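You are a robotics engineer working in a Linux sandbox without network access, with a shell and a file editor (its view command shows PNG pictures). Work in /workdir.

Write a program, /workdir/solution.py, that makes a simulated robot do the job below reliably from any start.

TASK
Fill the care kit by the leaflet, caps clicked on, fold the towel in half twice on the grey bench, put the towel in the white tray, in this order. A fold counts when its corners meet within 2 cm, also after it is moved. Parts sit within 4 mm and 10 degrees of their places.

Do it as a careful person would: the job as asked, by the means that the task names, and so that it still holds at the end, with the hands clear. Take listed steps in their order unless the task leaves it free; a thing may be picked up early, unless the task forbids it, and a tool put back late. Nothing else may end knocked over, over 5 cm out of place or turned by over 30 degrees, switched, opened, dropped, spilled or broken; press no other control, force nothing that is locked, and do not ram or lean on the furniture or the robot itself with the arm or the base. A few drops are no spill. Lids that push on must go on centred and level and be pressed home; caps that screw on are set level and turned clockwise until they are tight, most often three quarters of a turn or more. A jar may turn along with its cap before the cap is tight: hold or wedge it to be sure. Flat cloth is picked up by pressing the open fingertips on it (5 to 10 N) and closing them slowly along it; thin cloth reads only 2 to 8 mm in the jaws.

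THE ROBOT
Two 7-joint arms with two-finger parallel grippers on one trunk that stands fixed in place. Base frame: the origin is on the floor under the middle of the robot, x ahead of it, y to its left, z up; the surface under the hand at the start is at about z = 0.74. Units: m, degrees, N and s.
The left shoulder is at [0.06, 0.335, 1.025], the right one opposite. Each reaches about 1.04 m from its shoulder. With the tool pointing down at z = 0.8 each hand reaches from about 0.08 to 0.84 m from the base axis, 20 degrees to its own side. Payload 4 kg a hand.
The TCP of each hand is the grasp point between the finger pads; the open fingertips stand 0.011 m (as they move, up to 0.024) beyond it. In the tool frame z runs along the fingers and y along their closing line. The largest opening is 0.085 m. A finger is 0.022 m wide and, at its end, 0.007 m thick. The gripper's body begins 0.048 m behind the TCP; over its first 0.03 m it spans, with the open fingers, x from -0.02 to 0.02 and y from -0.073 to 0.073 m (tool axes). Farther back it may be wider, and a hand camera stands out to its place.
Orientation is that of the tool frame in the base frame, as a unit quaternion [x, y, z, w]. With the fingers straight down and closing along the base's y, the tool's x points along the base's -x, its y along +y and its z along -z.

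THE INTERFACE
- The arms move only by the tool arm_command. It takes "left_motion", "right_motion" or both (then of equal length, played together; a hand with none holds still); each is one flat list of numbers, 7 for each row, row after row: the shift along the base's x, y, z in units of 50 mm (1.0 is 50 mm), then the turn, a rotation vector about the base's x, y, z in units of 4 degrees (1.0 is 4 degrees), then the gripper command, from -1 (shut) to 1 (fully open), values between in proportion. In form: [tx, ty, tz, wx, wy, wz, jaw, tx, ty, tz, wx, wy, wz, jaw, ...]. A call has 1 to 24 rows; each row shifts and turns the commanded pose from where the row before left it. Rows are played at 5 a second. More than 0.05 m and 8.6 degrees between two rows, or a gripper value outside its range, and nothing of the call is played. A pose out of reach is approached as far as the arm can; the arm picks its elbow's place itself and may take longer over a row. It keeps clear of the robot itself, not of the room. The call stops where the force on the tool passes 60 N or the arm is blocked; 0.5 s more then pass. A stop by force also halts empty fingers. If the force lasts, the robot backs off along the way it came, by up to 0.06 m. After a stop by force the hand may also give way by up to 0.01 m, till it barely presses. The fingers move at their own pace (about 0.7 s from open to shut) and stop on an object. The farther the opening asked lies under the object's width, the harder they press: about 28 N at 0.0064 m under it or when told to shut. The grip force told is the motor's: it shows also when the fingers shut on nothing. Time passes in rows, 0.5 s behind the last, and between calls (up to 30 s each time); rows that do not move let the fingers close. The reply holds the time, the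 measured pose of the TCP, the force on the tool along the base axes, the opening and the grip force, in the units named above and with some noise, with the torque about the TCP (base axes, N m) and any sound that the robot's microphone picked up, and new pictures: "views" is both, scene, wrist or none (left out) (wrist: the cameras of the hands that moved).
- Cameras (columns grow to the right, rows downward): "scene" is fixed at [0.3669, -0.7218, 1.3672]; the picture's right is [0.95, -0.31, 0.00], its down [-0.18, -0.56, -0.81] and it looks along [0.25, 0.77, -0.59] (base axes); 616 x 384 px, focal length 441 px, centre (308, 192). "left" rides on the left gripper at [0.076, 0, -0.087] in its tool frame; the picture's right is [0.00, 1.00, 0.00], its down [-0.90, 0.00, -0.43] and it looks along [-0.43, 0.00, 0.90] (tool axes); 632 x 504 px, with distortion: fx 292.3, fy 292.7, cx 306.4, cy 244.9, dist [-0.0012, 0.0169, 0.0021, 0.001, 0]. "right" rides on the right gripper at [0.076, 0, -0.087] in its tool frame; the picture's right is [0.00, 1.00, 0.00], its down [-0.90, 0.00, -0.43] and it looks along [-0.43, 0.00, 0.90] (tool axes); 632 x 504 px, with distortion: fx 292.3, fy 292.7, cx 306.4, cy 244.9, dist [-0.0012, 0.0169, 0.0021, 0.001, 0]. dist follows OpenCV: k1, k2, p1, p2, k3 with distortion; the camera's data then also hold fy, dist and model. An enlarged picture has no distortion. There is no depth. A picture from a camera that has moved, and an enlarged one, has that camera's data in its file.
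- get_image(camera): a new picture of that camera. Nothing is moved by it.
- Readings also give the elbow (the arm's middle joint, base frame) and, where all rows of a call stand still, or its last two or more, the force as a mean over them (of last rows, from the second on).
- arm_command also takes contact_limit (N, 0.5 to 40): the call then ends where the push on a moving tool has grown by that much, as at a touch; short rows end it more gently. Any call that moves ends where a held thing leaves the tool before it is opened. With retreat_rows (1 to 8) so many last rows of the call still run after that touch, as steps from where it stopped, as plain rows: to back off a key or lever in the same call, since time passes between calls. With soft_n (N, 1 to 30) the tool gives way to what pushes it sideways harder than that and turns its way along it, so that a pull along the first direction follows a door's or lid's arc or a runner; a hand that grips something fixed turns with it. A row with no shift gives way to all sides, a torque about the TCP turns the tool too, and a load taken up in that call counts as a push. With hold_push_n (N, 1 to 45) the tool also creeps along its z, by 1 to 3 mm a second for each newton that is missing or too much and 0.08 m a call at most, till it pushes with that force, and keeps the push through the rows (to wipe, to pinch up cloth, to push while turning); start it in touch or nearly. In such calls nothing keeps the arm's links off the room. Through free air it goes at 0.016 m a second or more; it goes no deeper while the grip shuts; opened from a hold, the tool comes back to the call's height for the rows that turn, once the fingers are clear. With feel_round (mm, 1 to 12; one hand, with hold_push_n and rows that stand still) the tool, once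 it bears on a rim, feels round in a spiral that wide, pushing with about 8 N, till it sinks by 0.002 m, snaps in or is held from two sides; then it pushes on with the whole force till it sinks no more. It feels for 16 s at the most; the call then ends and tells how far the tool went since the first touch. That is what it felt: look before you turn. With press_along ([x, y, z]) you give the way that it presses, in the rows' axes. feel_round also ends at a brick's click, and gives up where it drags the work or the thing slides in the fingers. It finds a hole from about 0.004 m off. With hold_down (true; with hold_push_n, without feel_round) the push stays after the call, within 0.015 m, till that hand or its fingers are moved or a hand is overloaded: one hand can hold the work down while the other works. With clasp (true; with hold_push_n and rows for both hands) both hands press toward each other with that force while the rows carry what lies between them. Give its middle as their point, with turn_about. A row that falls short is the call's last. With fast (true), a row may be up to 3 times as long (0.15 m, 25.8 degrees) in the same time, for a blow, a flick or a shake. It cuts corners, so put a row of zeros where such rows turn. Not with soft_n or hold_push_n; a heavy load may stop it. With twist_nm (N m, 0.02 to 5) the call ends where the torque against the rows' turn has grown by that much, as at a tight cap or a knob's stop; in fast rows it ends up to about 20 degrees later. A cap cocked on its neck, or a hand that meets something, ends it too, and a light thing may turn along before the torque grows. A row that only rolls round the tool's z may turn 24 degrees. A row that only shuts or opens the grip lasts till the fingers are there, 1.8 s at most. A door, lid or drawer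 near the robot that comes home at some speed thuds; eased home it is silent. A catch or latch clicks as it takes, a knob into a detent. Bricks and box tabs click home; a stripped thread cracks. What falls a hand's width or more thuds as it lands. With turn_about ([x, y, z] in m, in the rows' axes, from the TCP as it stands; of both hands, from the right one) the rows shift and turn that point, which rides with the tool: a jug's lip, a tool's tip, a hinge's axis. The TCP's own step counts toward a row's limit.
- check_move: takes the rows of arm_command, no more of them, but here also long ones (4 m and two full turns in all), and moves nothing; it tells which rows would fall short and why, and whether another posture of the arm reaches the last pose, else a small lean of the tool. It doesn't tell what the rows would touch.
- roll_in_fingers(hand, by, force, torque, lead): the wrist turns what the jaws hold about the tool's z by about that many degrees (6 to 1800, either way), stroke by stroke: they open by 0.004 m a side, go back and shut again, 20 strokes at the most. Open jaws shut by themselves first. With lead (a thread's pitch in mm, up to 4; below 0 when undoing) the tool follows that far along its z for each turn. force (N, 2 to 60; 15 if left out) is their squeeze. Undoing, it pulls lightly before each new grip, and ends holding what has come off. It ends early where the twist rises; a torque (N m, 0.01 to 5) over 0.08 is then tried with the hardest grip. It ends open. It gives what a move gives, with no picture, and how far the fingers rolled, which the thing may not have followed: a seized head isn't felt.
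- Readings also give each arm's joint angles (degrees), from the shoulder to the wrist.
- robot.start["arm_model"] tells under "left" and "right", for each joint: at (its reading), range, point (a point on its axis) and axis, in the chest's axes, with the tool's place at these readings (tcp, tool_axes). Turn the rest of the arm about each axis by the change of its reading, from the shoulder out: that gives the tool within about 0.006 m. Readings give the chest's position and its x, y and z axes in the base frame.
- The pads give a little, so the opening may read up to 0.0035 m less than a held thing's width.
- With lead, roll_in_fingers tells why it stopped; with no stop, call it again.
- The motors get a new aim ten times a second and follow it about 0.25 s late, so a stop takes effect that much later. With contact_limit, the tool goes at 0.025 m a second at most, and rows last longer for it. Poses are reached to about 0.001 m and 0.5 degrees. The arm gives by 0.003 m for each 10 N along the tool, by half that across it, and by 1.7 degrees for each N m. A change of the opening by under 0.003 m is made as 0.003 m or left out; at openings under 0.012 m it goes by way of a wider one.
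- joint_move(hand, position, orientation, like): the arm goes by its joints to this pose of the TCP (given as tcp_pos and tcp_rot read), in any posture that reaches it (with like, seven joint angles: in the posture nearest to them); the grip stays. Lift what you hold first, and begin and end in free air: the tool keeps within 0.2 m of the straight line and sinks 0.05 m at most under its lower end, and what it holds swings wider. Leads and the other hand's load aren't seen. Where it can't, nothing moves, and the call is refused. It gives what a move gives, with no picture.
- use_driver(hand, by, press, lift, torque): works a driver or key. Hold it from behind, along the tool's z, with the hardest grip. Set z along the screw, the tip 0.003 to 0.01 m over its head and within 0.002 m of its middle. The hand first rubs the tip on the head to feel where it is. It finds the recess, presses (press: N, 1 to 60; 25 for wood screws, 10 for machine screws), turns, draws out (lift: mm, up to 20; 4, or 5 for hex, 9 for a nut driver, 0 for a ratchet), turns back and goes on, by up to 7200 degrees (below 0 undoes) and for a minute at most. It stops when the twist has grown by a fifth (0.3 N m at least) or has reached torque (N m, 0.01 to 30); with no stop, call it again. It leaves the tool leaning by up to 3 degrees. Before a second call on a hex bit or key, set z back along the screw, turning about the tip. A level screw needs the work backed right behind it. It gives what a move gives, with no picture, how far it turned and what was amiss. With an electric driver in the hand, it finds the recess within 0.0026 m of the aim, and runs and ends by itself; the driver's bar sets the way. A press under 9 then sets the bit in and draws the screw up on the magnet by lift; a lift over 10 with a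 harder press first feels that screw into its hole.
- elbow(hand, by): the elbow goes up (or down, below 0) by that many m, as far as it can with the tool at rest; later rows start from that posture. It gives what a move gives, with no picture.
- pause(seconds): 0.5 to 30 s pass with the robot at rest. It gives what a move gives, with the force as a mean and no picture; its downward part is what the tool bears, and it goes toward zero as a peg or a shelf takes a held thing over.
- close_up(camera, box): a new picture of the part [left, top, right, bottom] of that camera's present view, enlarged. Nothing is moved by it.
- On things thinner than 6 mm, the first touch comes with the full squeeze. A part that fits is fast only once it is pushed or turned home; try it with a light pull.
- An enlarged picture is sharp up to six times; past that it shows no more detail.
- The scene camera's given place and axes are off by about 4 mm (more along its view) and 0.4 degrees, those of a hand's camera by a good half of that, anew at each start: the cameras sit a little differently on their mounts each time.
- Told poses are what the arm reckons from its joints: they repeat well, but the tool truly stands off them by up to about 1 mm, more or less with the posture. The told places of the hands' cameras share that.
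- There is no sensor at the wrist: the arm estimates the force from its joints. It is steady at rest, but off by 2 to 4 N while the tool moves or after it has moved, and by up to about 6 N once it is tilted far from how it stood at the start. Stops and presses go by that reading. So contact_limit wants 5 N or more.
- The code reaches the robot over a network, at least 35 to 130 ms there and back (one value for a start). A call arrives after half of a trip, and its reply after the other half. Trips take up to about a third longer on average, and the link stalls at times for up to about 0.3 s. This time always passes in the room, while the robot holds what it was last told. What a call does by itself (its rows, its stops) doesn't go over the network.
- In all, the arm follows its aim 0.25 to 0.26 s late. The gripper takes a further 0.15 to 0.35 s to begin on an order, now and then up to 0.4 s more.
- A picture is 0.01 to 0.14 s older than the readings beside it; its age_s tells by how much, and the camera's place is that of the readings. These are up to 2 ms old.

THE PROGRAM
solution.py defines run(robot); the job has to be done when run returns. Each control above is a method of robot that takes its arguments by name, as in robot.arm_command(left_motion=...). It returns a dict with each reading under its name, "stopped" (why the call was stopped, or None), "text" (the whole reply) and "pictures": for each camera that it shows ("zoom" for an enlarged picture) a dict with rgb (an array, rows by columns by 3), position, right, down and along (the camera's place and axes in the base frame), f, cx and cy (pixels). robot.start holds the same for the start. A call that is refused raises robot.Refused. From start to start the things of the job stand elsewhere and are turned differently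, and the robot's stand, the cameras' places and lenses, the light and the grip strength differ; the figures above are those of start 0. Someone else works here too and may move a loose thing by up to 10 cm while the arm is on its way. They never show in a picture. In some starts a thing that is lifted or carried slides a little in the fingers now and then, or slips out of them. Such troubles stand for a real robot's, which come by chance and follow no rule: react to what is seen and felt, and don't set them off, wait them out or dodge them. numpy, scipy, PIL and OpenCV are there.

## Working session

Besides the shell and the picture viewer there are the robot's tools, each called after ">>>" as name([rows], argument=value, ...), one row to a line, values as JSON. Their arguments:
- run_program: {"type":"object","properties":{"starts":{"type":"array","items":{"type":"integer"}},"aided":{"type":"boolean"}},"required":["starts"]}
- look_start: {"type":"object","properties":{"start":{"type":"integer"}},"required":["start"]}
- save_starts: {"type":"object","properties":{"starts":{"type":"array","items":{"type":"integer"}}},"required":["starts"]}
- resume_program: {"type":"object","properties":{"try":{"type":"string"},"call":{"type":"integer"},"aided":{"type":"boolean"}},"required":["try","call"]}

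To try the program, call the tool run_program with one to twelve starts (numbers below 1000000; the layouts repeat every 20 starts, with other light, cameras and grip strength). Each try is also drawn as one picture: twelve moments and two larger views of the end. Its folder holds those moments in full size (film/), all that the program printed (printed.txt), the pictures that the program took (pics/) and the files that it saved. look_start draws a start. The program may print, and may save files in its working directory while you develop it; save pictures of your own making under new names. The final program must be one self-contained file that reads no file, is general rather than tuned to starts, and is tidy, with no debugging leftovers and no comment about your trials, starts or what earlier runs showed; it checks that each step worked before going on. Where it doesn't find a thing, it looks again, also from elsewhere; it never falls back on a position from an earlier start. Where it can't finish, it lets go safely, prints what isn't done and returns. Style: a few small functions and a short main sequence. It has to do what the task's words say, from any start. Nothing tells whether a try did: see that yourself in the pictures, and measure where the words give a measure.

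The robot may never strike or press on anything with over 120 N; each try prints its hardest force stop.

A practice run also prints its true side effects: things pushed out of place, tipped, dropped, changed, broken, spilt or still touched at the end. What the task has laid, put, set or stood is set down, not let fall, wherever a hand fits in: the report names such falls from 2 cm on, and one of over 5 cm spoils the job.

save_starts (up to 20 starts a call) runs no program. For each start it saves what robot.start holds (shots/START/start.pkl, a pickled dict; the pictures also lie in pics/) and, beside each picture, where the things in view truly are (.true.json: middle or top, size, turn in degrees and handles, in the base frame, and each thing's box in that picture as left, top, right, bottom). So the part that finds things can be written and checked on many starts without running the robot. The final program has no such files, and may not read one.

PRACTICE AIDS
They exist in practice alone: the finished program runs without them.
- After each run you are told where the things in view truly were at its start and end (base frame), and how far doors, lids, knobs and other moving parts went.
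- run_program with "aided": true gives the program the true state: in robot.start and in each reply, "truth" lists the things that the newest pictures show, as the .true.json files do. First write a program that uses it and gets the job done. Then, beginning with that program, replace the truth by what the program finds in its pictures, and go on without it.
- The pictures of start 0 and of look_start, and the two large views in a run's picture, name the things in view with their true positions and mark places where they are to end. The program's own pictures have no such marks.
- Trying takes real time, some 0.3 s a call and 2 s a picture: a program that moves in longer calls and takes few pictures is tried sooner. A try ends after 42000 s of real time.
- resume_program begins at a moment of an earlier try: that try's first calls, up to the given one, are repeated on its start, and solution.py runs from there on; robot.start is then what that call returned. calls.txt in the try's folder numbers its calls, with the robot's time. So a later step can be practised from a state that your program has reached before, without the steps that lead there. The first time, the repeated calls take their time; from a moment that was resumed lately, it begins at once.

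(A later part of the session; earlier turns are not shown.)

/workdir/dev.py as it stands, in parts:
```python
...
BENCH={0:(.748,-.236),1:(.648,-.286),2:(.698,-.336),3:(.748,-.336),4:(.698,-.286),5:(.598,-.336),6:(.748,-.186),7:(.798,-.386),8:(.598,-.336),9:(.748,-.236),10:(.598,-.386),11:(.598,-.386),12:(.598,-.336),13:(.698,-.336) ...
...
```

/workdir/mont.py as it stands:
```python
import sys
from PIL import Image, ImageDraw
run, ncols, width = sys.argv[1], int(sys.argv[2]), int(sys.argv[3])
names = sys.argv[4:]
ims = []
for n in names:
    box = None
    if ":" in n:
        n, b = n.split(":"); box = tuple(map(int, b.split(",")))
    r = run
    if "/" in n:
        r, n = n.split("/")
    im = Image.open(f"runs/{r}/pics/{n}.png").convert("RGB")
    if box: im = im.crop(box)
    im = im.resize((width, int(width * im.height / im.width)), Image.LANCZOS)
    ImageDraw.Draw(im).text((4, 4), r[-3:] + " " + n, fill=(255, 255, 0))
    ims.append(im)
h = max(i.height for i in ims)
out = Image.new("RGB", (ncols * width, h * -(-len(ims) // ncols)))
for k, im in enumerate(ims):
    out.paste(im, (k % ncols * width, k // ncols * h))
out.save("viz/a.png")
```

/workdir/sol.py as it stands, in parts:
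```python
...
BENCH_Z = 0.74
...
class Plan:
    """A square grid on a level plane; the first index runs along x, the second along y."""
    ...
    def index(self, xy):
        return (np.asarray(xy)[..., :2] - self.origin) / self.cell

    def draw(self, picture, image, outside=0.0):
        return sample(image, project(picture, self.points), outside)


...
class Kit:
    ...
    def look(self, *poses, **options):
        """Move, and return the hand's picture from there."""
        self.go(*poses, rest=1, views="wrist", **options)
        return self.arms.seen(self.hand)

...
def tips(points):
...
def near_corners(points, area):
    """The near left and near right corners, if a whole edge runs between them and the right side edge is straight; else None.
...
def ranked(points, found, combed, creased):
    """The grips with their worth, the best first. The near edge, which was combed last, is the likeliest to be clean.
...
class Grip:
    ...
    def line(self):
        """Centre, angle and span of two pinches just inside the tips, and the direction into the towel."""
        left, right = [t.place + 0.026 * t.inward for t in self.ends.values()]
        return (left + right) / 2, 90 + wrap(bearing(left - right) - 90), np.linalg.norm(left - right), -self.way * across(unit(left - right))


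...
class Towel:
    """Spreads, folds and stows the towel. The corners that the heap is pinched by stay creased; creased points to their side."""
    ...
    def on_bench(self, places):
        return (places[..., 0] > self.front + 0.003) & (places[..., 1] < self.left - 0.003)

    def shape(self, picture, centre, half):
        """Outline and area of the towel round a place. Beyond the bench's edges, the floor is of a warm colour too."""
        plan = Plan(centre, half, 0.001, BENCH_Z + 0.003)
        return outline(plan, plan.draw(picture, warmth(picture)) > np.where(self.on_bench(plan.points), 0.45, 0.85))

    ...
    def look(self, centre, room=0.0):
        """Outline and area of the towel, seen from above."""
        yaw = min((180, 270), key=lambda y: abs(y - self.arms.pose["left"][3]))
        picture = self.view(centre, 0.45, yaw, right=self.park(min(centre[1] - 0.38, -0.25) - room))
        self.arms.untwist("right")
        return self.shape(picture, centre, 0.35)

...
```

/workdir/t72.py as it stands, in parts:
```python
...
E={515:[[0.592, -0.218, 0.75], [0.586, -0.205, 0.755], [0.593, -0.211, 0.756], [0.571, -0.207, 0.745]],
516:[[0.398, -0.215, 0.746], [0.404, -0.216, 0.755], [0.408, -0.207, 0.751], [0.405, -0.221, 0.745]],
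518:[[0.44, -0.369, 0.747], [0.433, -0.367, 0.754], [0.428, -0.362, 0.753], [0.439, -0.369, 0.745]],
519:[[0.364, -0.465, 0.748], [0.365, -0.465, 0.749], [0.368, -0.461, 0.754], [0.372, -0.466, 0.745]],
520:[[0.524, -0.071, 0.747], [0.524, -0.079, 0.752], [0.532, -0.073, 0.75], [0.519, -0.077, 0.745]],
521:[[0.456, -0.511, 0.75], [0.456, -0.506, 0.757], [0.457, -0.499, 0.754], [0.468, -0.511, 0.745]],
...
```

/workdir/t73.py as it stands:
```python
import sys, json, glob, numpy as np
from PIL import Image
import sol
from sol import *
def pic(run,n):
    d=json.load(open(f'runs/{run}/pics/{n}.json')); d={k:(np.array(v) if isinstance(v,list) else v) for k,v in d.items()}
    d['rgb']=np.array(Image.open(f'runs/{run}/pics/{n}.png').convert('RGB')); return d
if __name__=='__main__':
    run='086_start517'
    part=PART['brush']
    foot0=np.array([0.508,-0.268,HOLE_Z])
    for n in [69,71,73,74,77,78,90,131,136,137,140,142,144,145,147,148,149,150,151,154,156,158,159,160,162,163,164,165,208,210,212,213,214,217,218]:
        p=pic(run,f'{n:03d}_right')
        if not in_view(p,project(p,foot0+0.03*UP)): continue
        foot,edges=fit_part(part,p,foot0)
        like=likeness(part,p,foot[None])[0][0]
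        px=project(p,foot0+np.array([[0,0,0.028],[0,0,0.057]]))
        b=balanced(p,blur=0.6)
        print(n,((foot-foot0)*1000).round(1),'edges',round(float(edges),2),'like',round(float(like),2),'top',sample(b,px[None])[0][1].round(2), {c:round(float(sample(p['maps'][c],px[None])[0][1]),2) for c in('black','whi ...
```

View /workdir/viz/a.png

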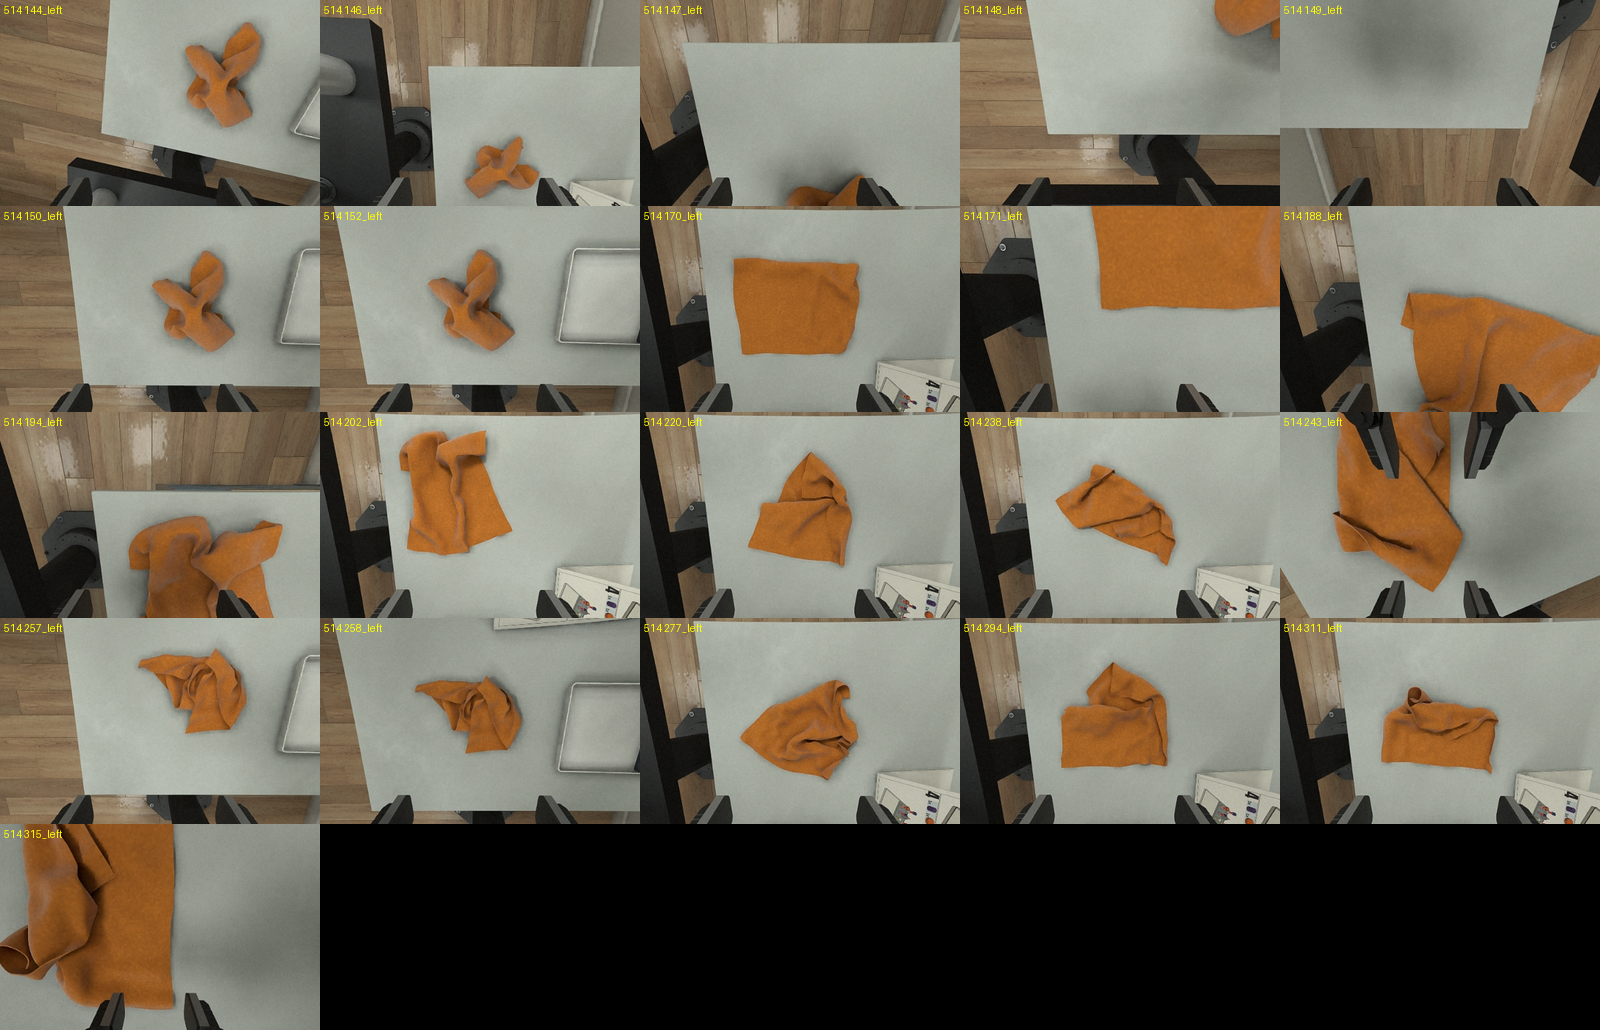

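```bash
cd /workdir && cat > t77.py <<'EOF'
"""END corners in the towel's frame, relative to the bottom corner (3); + is inward"""
import numpy as np,itertools,sys
exec(open('t72.py').read().split('for s,c in')[0])
M={515:(0.515,-0.279),516:(0.501,-0.219),518:(0.516,-0.309),519:(0.454,-0.419),520:(0.585,-0.155),521:(0.533,-0.44),522:(0.566,-0.257),523:(0.512,-0.473),524:(0.439,-0.39),525:(0.465,-0.424)}
try: exec(open('ends.py').read())
except FileNotFoundError: pass
R=[]
for s,c in E.items():
    if len(sys.argv)>1 and s<int(sys.argv[1]): continue
    c=np.array(c)*1000; d=c[:,:2].mean(0)-np.array(M[s])*1000
    a=np.radians(-135)-np.arctan2(d[1],d[0]); Q=np.array([[np.cos(a),-np.sin(a)],[np.sin(a),np.cos(a)]])
    b=c[:,2].argmin(); l=(c[:,:2]-c[:,:2].mean(0))@Q.T
    sp=max(np.linalg.norm(p-q) for p,q in itertools.combinations(c,2))
    print(s,'L%2d'%(s%20),'spread %4.1f'%sp,'bottom',b,' '.join('%d:(%3d,%3d,%2d)'%(k,*l[k].round(),c[k,2]-745) for k in (3,0,1,2)),'diag',round(np.linalg.norm(d)))
    if b==3: R.append(l[[3,0,1,2]])
R=np.array(R); print('mean',R.mean(0).round(1).tolist()); print('sd',R.std(0).round(1).tolist())
EOF
python3 t77.py
```

```text
515 L15 spread 24.9 bottom 3 3:( 15, -3, 0) 0:( -7,  8, 5) 1:(  0, -5,10) 2:( -8,  1,11) diag 98
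516 L16 spread 15.5 bottom 3 3:(  5, -3, 0) 0:( -4, -4, 1) 1:(  1, -1,10) 2:( -3,  8, 6) diag 97
518 L18 spread 15.3 bottom 3 3:(  4, -2, 0) 0:(  5, -1, 2) 1:( -2, -1, 9) 2:( -8,  4, 8) diag 99
519 L19 spread 11.0 bottom 3 3:(  5,  0, 0) 0:( -3, -2, 3) 1:( -2, -1, 4) 2:(  0,  3, 9) diag 98
520 L 0 spread 14.5 bottom 3 3:(  3, -5, 0) 0:( -4, -1, 2) 1:(  4,  0, 7) 2:( -3,  7, 5) diag 100
521 L 1 spread 18.6 bottom 3 3:(  9, -4, 0) 0:( -3, -4, 5) 1:( -3,  1,12) 2:( -3,  8, 9) diag 99
522 L 2 spread  9.5 bottom 3 3:( -1,  2, 0) 0:( -4,  0, 3) 1:(  4, -3, 7) 2:(  2,  1, 8) diag 99
523 L 3 spread 25.1 bottom 0 3:( -3, -4, 0) 0:( -8, -2, 0) 1:( 14,  4,10) 2:( -3,  2,10) diag 96
524 L 4 spread  7.8 bottom 3 3:( -1, -1, 0) 0:( -3,  2, 3) 1:(  4, -2, 3) 2:(  0,  1, 4) diag 100
525 L 5 spread 20.6 bottom 3 3:(  3, -7, 0) 0:( -1, -8, 6) 1:(  8, 10, 7) 2:(-10,  5, 7) diag 94
mean [[4.6, -2.6], [-2.6, -1.3], [1.5, -0.2], [-3.6, 4.1]]
sd [[4.6, 2.5], [3.1, 4.1], [3.6, 4.1], [3.7, 2.8]]
```

```bash
cd /workdir && for f in t55 t63 t66 t67 t70 t71 lg; do echo "== $f: $(head -1 $f.py)"; done; cat t66.py; cat t67.py; cat t70.py; ls runs | grep -E '^08[2-5]' | tr '\n' ' '
```

```text
== t55: """corner offsets from the bottom corner: after fold 2, and in the tray (in the lay frame)"""
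== t63: """fold 1 offsets (top - bottom) left and right, against fold 2 and END spread"""
== t66: """first pinch: own corners 1 / 0 in the tool frames when lifted, against the later curl"""
== t67: """corner 1 through the second flat pass (relative to the bench's left edge / the seen tip)"""
== t70: """state after the first pinch pass, with what followed"""
== t71: import sys,glob,re,numpy as np
== lg: """lg.py RUN START [from to]: compact towel log"""
"""first pinch: own corners 1 / 0 in the tool frames when lifted, against the later curl"""
import sys,glob,json,re,numpy as np,itertools
f=lambda v:','.join(str(int(round(x))) for x in v)
rows=[]
for r in sys.argv[1:]:
  for d in sorted(glob.glob(f'runs/{r}_start*')):
    L=open(d+'/log.txt').read().split('\n')
    C=lambda i:np.array(eval(L[i+1].strip().split(']]')[0]+']]'))
    idx=lambda s,a=0:[i for i,l in enumerate(L) if l.startswith(s) and i>a]
    P=lambda i:[np.array(eval(x))*1000-[0,0,740+24] for x in re.findall(r'\|[lr] (\[[^\]]*\])',L[i])]
    if not idx('lifted') or not idx('pressed'): continue
    p=idx('pressed')[0]; li=idx('lifted',p)
    if not li: continue
    li=li[0]; c=C(li); a,b=P(li); lk=idx('look',li)
    w=re.findall(r' w([\d.]+)',L[li])
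    out=f"{int(d[-3:])%20:2d} {d[5:8]} {d[-3:]} w{w[0]},{w[1]} pinch-c1 {f((P(p)[0]-C(p)[1])[:2]):8s} lifted c1 {f(c[1]-a):12s} |{np.linalg.norm(c[1]-a):3.0f} c0 {f(c[0]-b):12s} |{np.linalg.norm(c[0]-b):3.0f} P{len(idx('pressed'))}F{len(idx('held'))}"
    lo=[L[j].split('off')[1].strip() for j in range(len(L)) if 'left off' in L[j]]
    f1=idx('FOLD1')
    if f1 and len(idx('pressed'))==1: k=C(f1[0]); out+=f" F1 {f(k[1]-k[2])}"
    f2=idx('FOLD2')
    if f2 and len(idx('pressed'))==1: k=C(f2[0]); out+=f" F2 {f(k[1]-k[2])}"
    rows.append(out+'  '+(lo[1].replace(' ','') if len(lo)>1 else ''))
print('\n'.join(sorted(rows)))
"""corner 1 through the second flat pass (relative to the bench's left edge / the seen tip)"""
import sys,glob,json,re,numpy as np,itertools,dev
f=lambda v:','.join(str(int(round(x))) for x in v)
rows=[]
for r in sys.argv[1:]:
  for d in sorted(glob.glob(f'runs/{r}_start*')):
    L=open(d+'/log.txt').read().split('\n')
    C=lambda i:np.array(eval(L[i+1].strip().split(']]')[0]+']]'))
    idx=lambda s,a=0:[i for i,l in enumerate(L) if l.startswith(s) and i>a]
    h=idx('held')
    if len(h)<2 or len([i for i in idx('pressed') if i<h[1]])!=1: continue
    n=int(d[-3:])%20; left=(dev.BENCH[n][1]+0.6425)*1000
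    sl=[i for i in idx('slid',h[0]) if i<h[1]]; fi=[i for i in idx('find') if i<sl[0]][-1]
    tip=eval(L[[j for j in range(fi,sl[0]) if L[j].startswith('   corner')][0]][10:])
    t=min(tip,key=lambda t:t[0][0]-t[0][1]); un=idx('under',sl[0])[0]; gr=idx('gripped',un)[0]
    tcp=np.array(eval(re.findall(r'\|l (\[[^\]]*\])',L[gr])[0]))*1000; o=[tcp[0],left,0]
    lo=[L[j].split('off')[1].strip().replace(' ','') for j in range(gr,h[1]) if 'left off' in L[j]]
    ed=[L[j].split()[1:] for j in range(sl[0],un) if L[j].startswith('   edge')]
    f1=idx('FOLD1'); k=C(f1[0]) if f1 else None
    rows.append(f"{n:2d} {d[5:8]} tip a{t[1]:3d} q{t[2]:.2f} n{len(tip)} c1-tip {f(C(fi)[1]-[*t[0],0]):10s} slid {f(C(sl[0])[1]-o):12s} under {f(C(un)[1]-o):12s} grip {f(C(gr)[1]-o):12s} {lo[0]:18s} seen {ed[0][2]} {len(sl)} F1 {f(k[1]-k[2]) if f1 else ''}")
print('\n'.join(sorted(rows)))
"""state after the first pinch pass, with what followed"""
import sys,glob,re,pickle,numpy as np,cv2
from sol import *
import sol; sol.print=lambda *a:None
tiles=[]
ds=[d for r in sys.argv[1:] for d in glob.glob(f'runs/{r}_start*')]
for d in sorted(ds,key=lambda d:(int(d[-3:])%20,int(d[5:8]))):
    L=open(d+'/log.txt').read().split('\n')
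    seq=''.join('P' if l.startswith('pressed') else 'F' if l.startswith('held') else 'x' if l.startswith(('Beginning','SPOILT')) else '' for l in L[max([i for i,l in enumerate(L) if l.startswith('KIT done')],default=0):])
    fs=sorted(glob.glob(d+'/snap_*look.pkl'))
    if len(fs)<2: continue
    s=pickle.load(open(fs[1],'rb')); 
    if 'left' not in s['wide']: continue
    pic=s['wide']['left']; c=s['corners']
    plan=Plan(c[:,:2].mean(0),0.2,0.0016,BENCH_Z+0.003)
    im=np.clip(plan.draw(pic,pic['rgb'].astype(np.float32)),0,255).astype(np.uint8)[:,:,::-1].copy()
    ix=lambda q:tuple(int(v) for v in plan.index(q)[::-1])
    for k in c: cv2.circle(im,ix(k),3,(0,255,0),-1)
    im=im[::-1,::-1].copy(); cv2.putText(im,f'{d[-3:]} {seq}',(4,16),0,0.55,(0,0,0) if seq=='PFF' else (255,0,0),2); tiles.append(im)
while len(tiles)%8: tiles.append(tiles[0]*0)
cv2.imwrite('viz/a.png',np.vstack([np.hstack(tiles[i:i+8]) for i in range(0,len(tiles),8)]))
print(len(tiles))
082_start343 082_start383 082_start385 082_start386 082_start389 082_start391 082_start392 082_start393 082_start394 082_start395 082_start396 082_start397 083_start403 083_start406 083_start408 083_start409 083_start411 083_start412 083_start413 083_start415 083_start416 083_start417 083_start419 083_start423 084_start403 084_start420 084_start423 084_start426 084_start429 084_start432 084_start433 084_start437 084_start443 084_start463 084_start483 084_start503 085_start403 085_start421 085_start422 085_start426 085_start430 085_start431 085_start434 085_start435 085_start436 085_start443 085_start463 085_start503 
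```

```bash
cd /workdir && cat t55.py t63.py; python3 t55.py 083 084 085 2>&1 | cut -c1-200
```

```text
"""corner offsets from the bottom corner: after fold 2, and in the tray (in the lay frame)"""
import sys,glob,re,numpy as np,itertools
A=[];B=[]
for r in sys.argv[1:]:
  for d in sorted(glob.glob(f'runs/{r}_start*')):
    L=open(d+'/log.txt').read().split('\n')
    C=lambda i:np.array(eval(L[i+1].strip().split(']]')[0]+']]'))
    f2=[i for i,l in enumerate(L) if l.startswith('FOLD2')]; tr=[l for l in L if l.startswith('in tray')]; en=[i for i,l in enumerate(L) if l.startswith('END')]
    if not f2 or not tr: continue
    e=C(f2[-1]); t=np.array(eval(tr[-1][8:]),float)
    for k in range(4):
        if (t.mean(0)<0).all(): break
        t=t@np.array([[0,1],[-1,0]])
    t=np.c_[t,C(en[-1])[:,2]]
    f=lambda e:str([(e[j]-e[3]).astype(int).tolist() for j in(0,1,2)]).replace(', ',',')
    sl=[i for i,l in enumerate(L) if l.startswith('slid') and i>f2[-1]]; s=C(sl[0]); gr=C([i for i,l in enumerate(L) if l.startswith('gripped')][-1])
    m=lambda c:round(max(np.linalg.norm(a-b) for a,b in itertools.combinations(c,2)))
    print(d[5:8],d[-3:],'F2',f(e),m(e),'slid',m(s),'grip',m(gr),'END',f(t),m(t),'at',t[3].astype(int).tolist())
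"""fold 1 offsets (top - bottom) left and right, against fold 2 and END spread"""
import sys,glob,numpy as np,itertools
m=lambda c:round(max(np.linalg.norm(a-b) for a,b in itertools.combinations(c,2)))
for r in sys.argv[1:]:
  for d in sorted(glob.glob(f'runs/{r}_start*')):
    try: L=open(d+'/log.txt').read().split('\n')
    except: continue
    C=lambda i:np.array(eval(L[i+1].strip().split(']]')[0]+']]'))
    idx=lambda s:[i for i,l in enumerate(L) if l.startswith(s)]
    for i in idx('FOLD1'):
        c=C(i); o=np.argsort(-c[:,1]); out=[]
        la=C([j for j in idx('landed') if j<i][-1]); ar=C([j for j in idx('arc') if j<i][-1])
        for pair in(o[:2],o[2:]):
            b,t=pair[np.argsort(ar[pair,2])]
            out.append(f"{b}{t} land {str((la[t]-la[b])[:2].tolist()):10s} -> {str((c[t]-c[b]).tolist()):14s}")
        f2=[j for j in idx('FOLD2') if j>i]; en=[j for j in idx('END') if j>i]
        print(d[5:8],d[-3:],*out,'F2',m(C(f2[0])) if f2 else '-','END',m(C(en[0])) if en else '-','P',len([j for j in idx('pressed') if j<i]),'F',len([j for j in idx('held') if j<i]))
083 409 F2 [[2,-5,1],[6,6,14],[3,-5,17]] 18 slid 16 grip 19 END [[1,-3,1],[11,12,6],[-2,4,5]] 19 at [-78, -76, 1]
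083 411 F2 [[0,-4,3],[-5,-7,5],[-1,-8,7]] 11 slid 10 grip 14 END [[0,-6,4],[-7,-1,4],[-4,1,6]] 9 at [-81, -70, 1]
083 412 F2 [[6,-13,-1],[-3,-5,5],[2,-9,6]] 14 slid 13 grip 15 END [[6,-13,-1],[-6,4,5],[-1,2,6]] 22 at [-80, -74, 2]
083 413 F2 [[1,-5,0],[2,0,14],[5,-7,14]] 16 slid 15 grip 21 END [[-2,-5,2],[-2,2,9],[0,7,7]] 13 at [-83, -75, 1]
083 415 F2 [[-8,1,2],[-4,-2,15],[-1,-6,14]] 16 slid 14 grip 25 END [[-9,1,3],[-5,2,10],[-2,5,10]] 11 at [-75, -76, 1]
083 417 F2 [[-6,4,2],[0,-8,9],[-2,-2,8]] 15 slid 15 grip 25 END [[-9,2,0],[-6,1,10],[-6,9,8]] 13 at [-82, -79, 1]
083 419 F2 [[-6,-1,6],[-4,-7,8],[0,-4,8]] 11 slid 10 grip 17 END [[-5,-2,5],[0,-2,6],[-2,6,6]] 9 at [-76, -79, 1]
083 423 F2 [[1,-3,1],[11,8,5],[4,-5,4]] 15 slid 15 grip 16 END [[-1,-1,5],[12,12,5],[4,3,7]] 18 at [-89, -72, 1]
084 403 F2 [[-7,-4,2],[55,44,2],[1,2,3]] 78 slid 79 grip 81 END [[-5,-4,3],[60,56,2],[-1,10,4]] 88 at [-78, -80, 1]
084 420 F2 [[-5,3,2],[2,-9,10],[-2,-1,8]] 16 slid 16 grip 17 END [[-5,2,2],[4,0,13],[-1,9,9]] 14 at [-77, -75, 1]
084 423 F2 [[-6,3,0],[3,-2,6],[-7,1,11]] 13 slid 13 grip 21 END [[-3,2,1],[-4,3,6],[-8,11,5]] 14 at [-74, -82, 1]
084 429 F2 [[-2,1,4],[2,-4,8],[-1,0,8]] 9 slid 9 grip 18 END [[-5,0,3],[-4,6,8],[-6,10,8]] 14 at [-79, -78, 1]
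084 432 F2 [[1,-2,1],[-1,-4,10],[-4,-4,13]] 14 slid 9 grip 19 END [[2,0,2],[-5,3,8],[-8,8,7]] 14 at [-72, -80, 1]
084 433 F2 [[-4,-1,4],[8,-5,12],[6,-3,12]] 15 slid 11 grip 17 END [[-6,-1,6],[7,-1,11],[8,6,8]] 16 at [-78, -81, 1]
084 437 F2 [[0,-7,1],[-3,-4,11],[1,-8,10]] 13 slid 12 grip 19 END [[-5,-2,2],[-7,0,9],[-1,2,6]] 11 at [-76, -73, 1]
084 443 F2 [[-3,-6,4],[24,12,3],[5,3,4]] 32 slid 32 grip 30 END [[-7,-6,6],[13,15,3],[-7,15,4]] 29 at [-83, -80, 1]
084 483 F2 [[-2,-2,2],[17,-3,7],[2,-6,17]] 20 slid 15 grip 26 END [[-4,-1,4],[1,12,4],[-13,16,19]] 28 at [-85, -70, 1]
084 503 F2 [[6,-14,0],[42,34,2],[-2,-12,0]] 64 slid 64 grip 63 END [[9,-14,2],[40,37,2],[-5,-4,0]] 61 at [-81, -67, 1]
085 403 F2 [[-7,2,6],[8,-5,12],[1,-7,16]] 18 slid 16 grip 22 END [[-6,-2,2],[4,-3,12],[-3,2,10]] 14 at [-83, -69, 1]
085 421 F2 [[-3,-9,3],[-1,-9,11],[6,-12,10]] 17 slid 15 grip 19 END [[-1,-8,7],[1,-1,10],[6,-1,11]] 13 at [-75, -70, 1]
085 422 F2 [[-15,6,1],[-5,-9,13],[-4,4,6]] 22 slid 21 grip 24 END [[-17,8,0],[-6,0,11],[-6,16,6]] 19 at [-72, -76, 1]
085 430 F2 [[-4,0,3],[4,-6,5],[-1,-6,4]] 10 slid 8 grip 13 END [[-2,6,5],[1,6,6],[-4,8,5]] 10 at [-78, -80, 1]
085 431 F2 [[-1,-3,7],[1,-8,9],[4,-7,10]] 13 slid 12 grip 15 END [[-4,-1,7],[1,0,7],[3,5,8]] 10 at [-79, -77, 1]
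085 434 F2 [[5,0,6],[16,13,8],[-3,-3,7]] 25 slid 25 grip 26 END [[3,2,6],[16,19,6],[-4,6,4]] 26 at [-80, -80, 1]
085 436 F2 [[-7,1,3],[-3,-2,15],[1,-4,14]] 15 slid 11 grip 20 END [[-7,-1,4],[-3,1,10],[0,4,8]] 10 at [-75, -78, 1]
085 463 F2 [[0,0,6],[24,20,3],[2,-2,7]] 31 slid 35 grip 36 END [[2,-1,6],[27,30,2],[2,7,7]] 40 at [-80, -74, 1]
085 503 F2 [[-1,0,2],[27,21,3],[0,-2,2]] 35 slid 37 grip 37 END [[-2,-1,3],[29,28,2],[-3,6,3]] 42 at [-82, -74, 1]
```

```bash
cd /workdir && cat > t78.py <<'EOF'
from t73 import *
import dev, cv2
sol.print=lambda *a:None
run,lay=sys.argv[1],int(sys.argv[1][-3:])%20
T=Towel(None); T.front=dev.BENCH[lay][0]-0.396; T.left=dev.BENCH[lay][1]+0.6425
print(dev.BENCH[lay],T.front,T.left)
tiles=[]
for n in sys.argv[2:]:
    p=pic(run,n+'_left'); c=np.array([T.front+0.21,T.left-0.19])
    pts,area=T.shape(p,c,0.35)
    found=[t for t in tips(pts) if T.on_bench(t.place)]
    plan=Plan(c,0.26,0.0013,BENCH_Z+0.003)
    im=np.clip(plan.draw(p,p['rgb'].astype(np.float32)),0,255).astype(np.uint8)[:,:,::-1].copy()
    ix=lambda q:tuple(int(v) for v in plan.index(q)[::-1])
    ops=ranked(pts,found,True,np.zeros(2))
    print(n,round(area,4),[(round(w,2),(g.line()[0]*1000).round().tolist(),round(g.line()[1]),round(g.line()[2],3)) for w,g in ops[:4]])
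    for k,(w,g) in list(enumerate(ops[:3]))[::-1]:
        a,b=[t.place+0.026*t.inward for t in g.ends.values()]
        col=[(0,255,0),(255,0,0),(0,0,0)][k]; cv2.line(im,ix(a),ix(b),col,2); cv2.circle(im,ix(a),5,col,-1)
    im=im[::-1,::-1].copy(); cv2.putText(im,n,(4,16),0,0.55,(255,0,0),2); tiles.append(im)
while len(tiles)%4: tiles.append(tiles[0]*0)
cv2.imwrite('viz/a.png',np.vstack([np.hstack(tiles[i:i+4]) for i in range(0,len(tiles),4)]))
EOF
python3 t78.py 086_start514 170 188 202 220 238 258 277 294 311; python3 - <<'EOF'
import json
for n in '206 223 243 263 280 297 315'.split():
    print(n,[json.load(open(f'/workdir/runs/086_start514/pics/{n}_{h}.json'))['position'] for h in('left','right')])
EOF
```

```text
(0.698, -0.286) 0.30199999999999994 0.3565
170 0.0588 [(np.float64(3.59), [510.0, 246.0], 177, np.float64(0.165)), (np.float64(3.59), [510.0, 246.0], -3, np.float64(0.165)), (np.float64(3.12), [507.0, 72.0], 180, np.float64(0.148)), (np.float64(3.12), [507.0, 72.0], 0, np.float64(0.148))]
188 0.0454 [(np.float64(1.96), [501.0, 203.0], 165, np.float64(0.173)), (np.float64(1.95), [501.0, 203.0], -15, np.float64(0.173)), (np.float64(1.65), [469.0, 215.0], 170, np.float64(0.114)), (np.float64(1.65), [469.0, 215.0], -10, np.float64(0.114))]
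202 0.0488 [(np.float64(2.3), [376.0, 155.0], 78, np.float64(0.093)), (np.float64(1.94), [377.0, 217.0], 100, np.float64(0.085)), (np.float64(1.8), [424.0, 89.0], 178, np.float64(0.093)), (np.float64(1.8), [424.0, 89.0], -2, np.float64(0.093))]
220 0.0399 [(np.float64(2.21), [448.0, 143.0], 57, np.float64(0.085)), (np.float64(2.18), [538.0, 75.0], 170, np.float64(0.174)), (np.float64(2.18), [538.0, 75.0], -10, np.float64(0.174)), (np.float64(-0.68), [434.0, 131.0], 63, np.float64(0.079))]
238 0.0323 [(np.float64(2.09), [448.0, 229.0], 40, np.float64(0.088)), (np.float64(1.84), [437.0, 165.0], 154, np.float64(0.086)), (np.float64(-0.51), [436.0, 221.0], 35, np.float64(0.1)), (np.float64(-0.93), [516.0, 129.0], 153, np.float64(0.272))]
258 0.0237 [(np.float64(2.07), [500.0, 26.0], 108, np.float64(0.086)), (np.float64(1.98), [541.0, 98.0], 41, np.float64(0.076)), (np.float64(-0.42), [545.0, 128.0], 39, np.float64(0.163)), (np.float64(-0.85), [489.0, 40.0], 101, np.float64(0.073))]
277 0.0404 [(np.float64(2.12), [450.0, 160.0], 35, np.float64(0.093)), (np.float64(2.03), [453.0, 87.0], 144, np.float64(0.094)), (np.float64(1.93), [509.0, 61.0], 164, np.float64(0.094)), (np.float64(1.93), [509.0, 61.0], -16, np.float64(0.094))]
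294 0.0467 [(np.float64(2.31), [403.0, 130.0], 84, np.float64(0.093)), (np.float64(2.27), [518.0, 74.0], 2, np.float64(0.173)), (np.float64(2.27), [518.0, 74.0], 182, np.float64(0.173)), (np.float64(1.93), [499.0, 73.0], 2, np.float64(0.174))]
311 0.0392 [(np.float64(2.24), [415.0, 136.0], 71, np.float64(0.091)), (np.float64(2.16), [523.0, 74.0], 175, np.float64(0.174)), (np.float64(2.16), [523.0, 74.0], -5, np.float64(0.174)), (np.float64(-0.51), [639.0, 104.0], 91, np.float64(0.096))]
206 [[0.4074, 0.3018, 0.9227], [0.3738, 0.1478, 0.9693]]
223 [[0.5261, 0.268, 0.9239], [0.4448, 0.1388, 0.9707]]
243 [[0.4306, 0.165, 0.9696], [0.5699, 0.1028, 0.9212]]
263 [[0.6486, 0.195, 0.9213], [0.5396, 0.0995, 0.9717]]
280 [[0.5723, 0.2472, 0.9235], [0.4424, 0.1556, 0.9705]]
297 [[0.415, 0.2801, 0.9239], [0.4018, 0.1201, 0.9702]]
315 [[0.4965, 0.0773, 0.9597], [0.6915, 0.0572, 0.9441]]
```

View /workdir/viz/a.png

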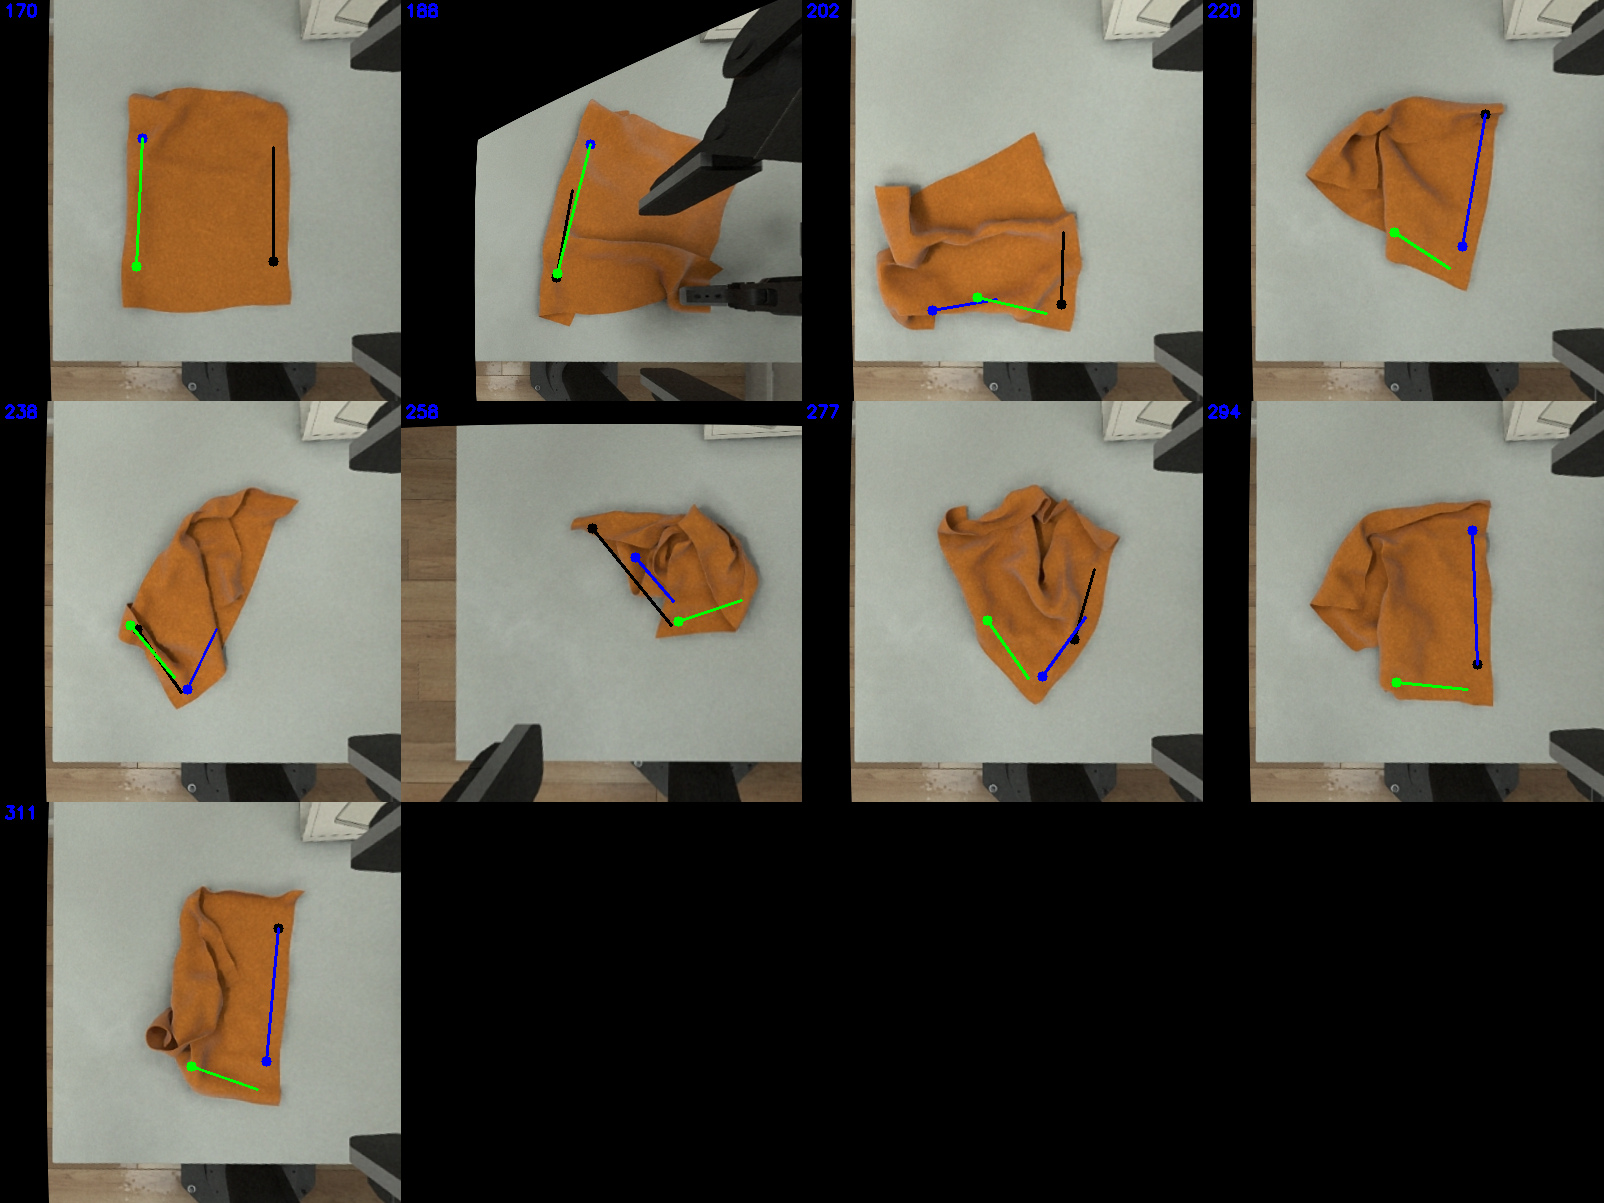

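```bash
cd /workdir && cat > t79.py <<'EOF'
"""every look: accepted near corners, their span, the distance of each from a true corner, and what came next"""
import sys,glob,re,pickle,numpy as np,cv2,dev
from sol import *
import sol; sol.print=lambda *a:None
rows=[]
for d in [d for r in sys.argv[1:] for d in sorted(glob.glob(f'runs/{r}_start*'))]:
    lay=int(d[-3:])%20
    try: L=open(d+'/log.txt').read().split('\n')
    except FileNotFoundError: continue
    T=Towel(None); T.front=dev.BENCH[lay][0]-0.396; T.left=dev.BENCH[lay][1]+0.6425
    looks=[i for i,l in enumerate(L) if l.startswith('look')]
    fs=sorted(glob.glob(d+'/snap_*look.pkl'))
    if len(fs)!=len(looks): continue
    for k,(i,f) in enumerate(zip(looks,fs)):
        s=pickle.load(open(f,'rb'))
        if 'left' not in s['wide']: continue
        c=s['corners']; pts,area=T.shape(s['wide']['left'],c[:,:2].mean(0),0.35)
        if pts is None: continue
        nc=near_corners(pts,area)
        if not nc: continue
        span=np.linalg.norm(nc[0].place-nc[1].place)
        if span>0.272: continue
        off=[np.linalg.norm(c[:,:2]-q.place,axis=1).min() for q in nc]
        seq=''.join('P' if l.startswith('pressed') else 'F' if l.startswith('held') else 'x' if l.startswith(('Beginning','SPOILT')) else '1' if l.startswith('FOLD1') else '' for l in L[i:])
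        rows.append(f"span {span*1000:.0f} area {area:.3f} L{lay:2d} {d[5:8]} {d[-3:]} look {k} off {off[0]*1000:.0f} {off[1]*1000:.0f} then {seq}")
print('\n'.join(sorted(rows)))
EOF
python3 t79.py 070 077 078 080 082 083 084 085
```

```text
span 222 area 0.060 L 8 078 348 look 1 off 1 2 then PPxPF
span 242 area 0.061 L 1 077 341 look 3 off 5 44 then PPFF1
span 247 area 0.062 L15 083 415 look 1 off 33 3 then FF1
span 264 area 0.063 L 0 080 380 look 1 off 14 1 then FF1
span 264 area 0.075 L 1 077 341 look 4 off 29 1 then PFF1
span 264 area 0.076 L12 078 352 look 3 off 13 6 then PFFF1
span 266 area 0.066 L 9 082 389 look 1 off 9 2 then FF1
span 268 area 0.066 L15 082 395 look 1 off 26 4 then FF1
```

```bash
cd /workdir && for s in 515 525 523; do echo $s; ls runs/086_start$s/pics | grep -v json | awk -F_ '$1>=150' | sed 's/.png//' | tr '\n' ' '; echo; done; cat pv2.py | head -30
```

```text
515
152_left 152_right 156_left 156_right 171_left 171_right 172_left 179_right 180_zoom 181_right 182_zoom 189_left 195_left 213_left 213_right 215_left 221_right 222_zoom 223_right 224_zoom 231_left 237_left 249_left 249_right 251_left 251_right 258_left 258_right 260_left 267_left 268_left 279_left 285_right 293_left 321_right 
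525
152_left 152_right 167_left 167_right 168_left 175_right 176_zoom 177_right 178_zoom 185_left 192_left 210_left 210_right 211_left 218_right 219_zoom 220_right 221_zoom 228_left 234_left 246_left 246_right 247_left 247_right 255_left 255_right 256_left 263_left 264_left 275_left 281_right 289_left 318_right 
523
150_left 150_right 151_left 151_right 154_left 154_right 169_left 169_right 171_left 177_right 178_zoom 179_right 181_zoom 187_left 194_left 210_left 210_right 211_left 218_right 219_zoom 220_right 221_zoom 227_left 234_left 246_left 246_right 247_left 247_right 252_left 252_right 254_left 260_left 261_left 272_left 278_right 286_left 313_right 
"""plan views of stored pictures: RUN/name ... (towel found by warmth)"""
import sys,numpy as np,cv2,dev,sol
from sol import *
tiles=[]; cols=int(sys.argv[1]); half=float(sys.argv[2])
for a in sys.argv[3:]:
    a,xy=a.split('@'); r,n=a.split('/'); p=dev.loadpic(f'runs/{r}/pics/{n}.png'); c=np.array(eval(xy))
    plan=Plan(c,half,half/240,BENCH_Z+0.003)
    im=plan.draw(p,p['rgb'].astype(np.float32))
    im=np.clip(im,0,255).astype(np.uint8)[::-1,::-1,::-1].copy()
    N=im.shape[0]; s=half/240
    for g in np.arange(np.ceil((c[0]-half)*50),(c[0]+half)*50)/50:
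        v=int(N/2-(g-c[0])/s); cv2.line(im,(0,v),(6,v),(0,0,0),1); cv2.putText(im,f'{g*1000:.0f}',(8,v+4),0,0.35,(0,0,0),1)
        for h in np.arange(np.ceil((c[1]-half)*50),(c[1]+half)*50)/50:
            u=int(N/2-(h-c[1])/s); cv2.circle(im,(u,v),1,(255,0,0),-1)
    for h in np.arange(np.ceil((c[1]-half)*50),(c[1]+half)*50)/50:
        u=int(N/2-(h-c[1])/s); cv2.putText(im,f'{h*1000:.0f}',(u-10,N-4),0,0.33,(0,0,0),1)
    cv2.putText(im,r[-3:]+' '+n,(60,12),0,0.45,(255,0,0),1); tiles.append(im)
while len(tiles)%cols: tiles.append(tiles[0]*0)
cv2.imwrite('viz/a.png',np.vstack([np.hstack(tiles[i:i+cols]) for i in range(0,len(tiles),cols)]))
```

```bash
cd /workdir && python3 mont.py 086_start515 4 400 258_left:106,0,506,300 268_left:106,0,506,300 279_left:106,0,506,300 321_right:106,0,506,300 086_start525/255_left:106,0,506,300 086_start525/256_left:106,0,506,300 086_start525/275_left:106,0,506,300 086_start525/318_right:106,0,506,300 086_start523/252_left:106,0,506,300 086_start523/254_left:106,0,506,300 086_start523/272_left:106,0,506,300 086_start523/313_right:106,0,506,300
```

```text
(no output)
```

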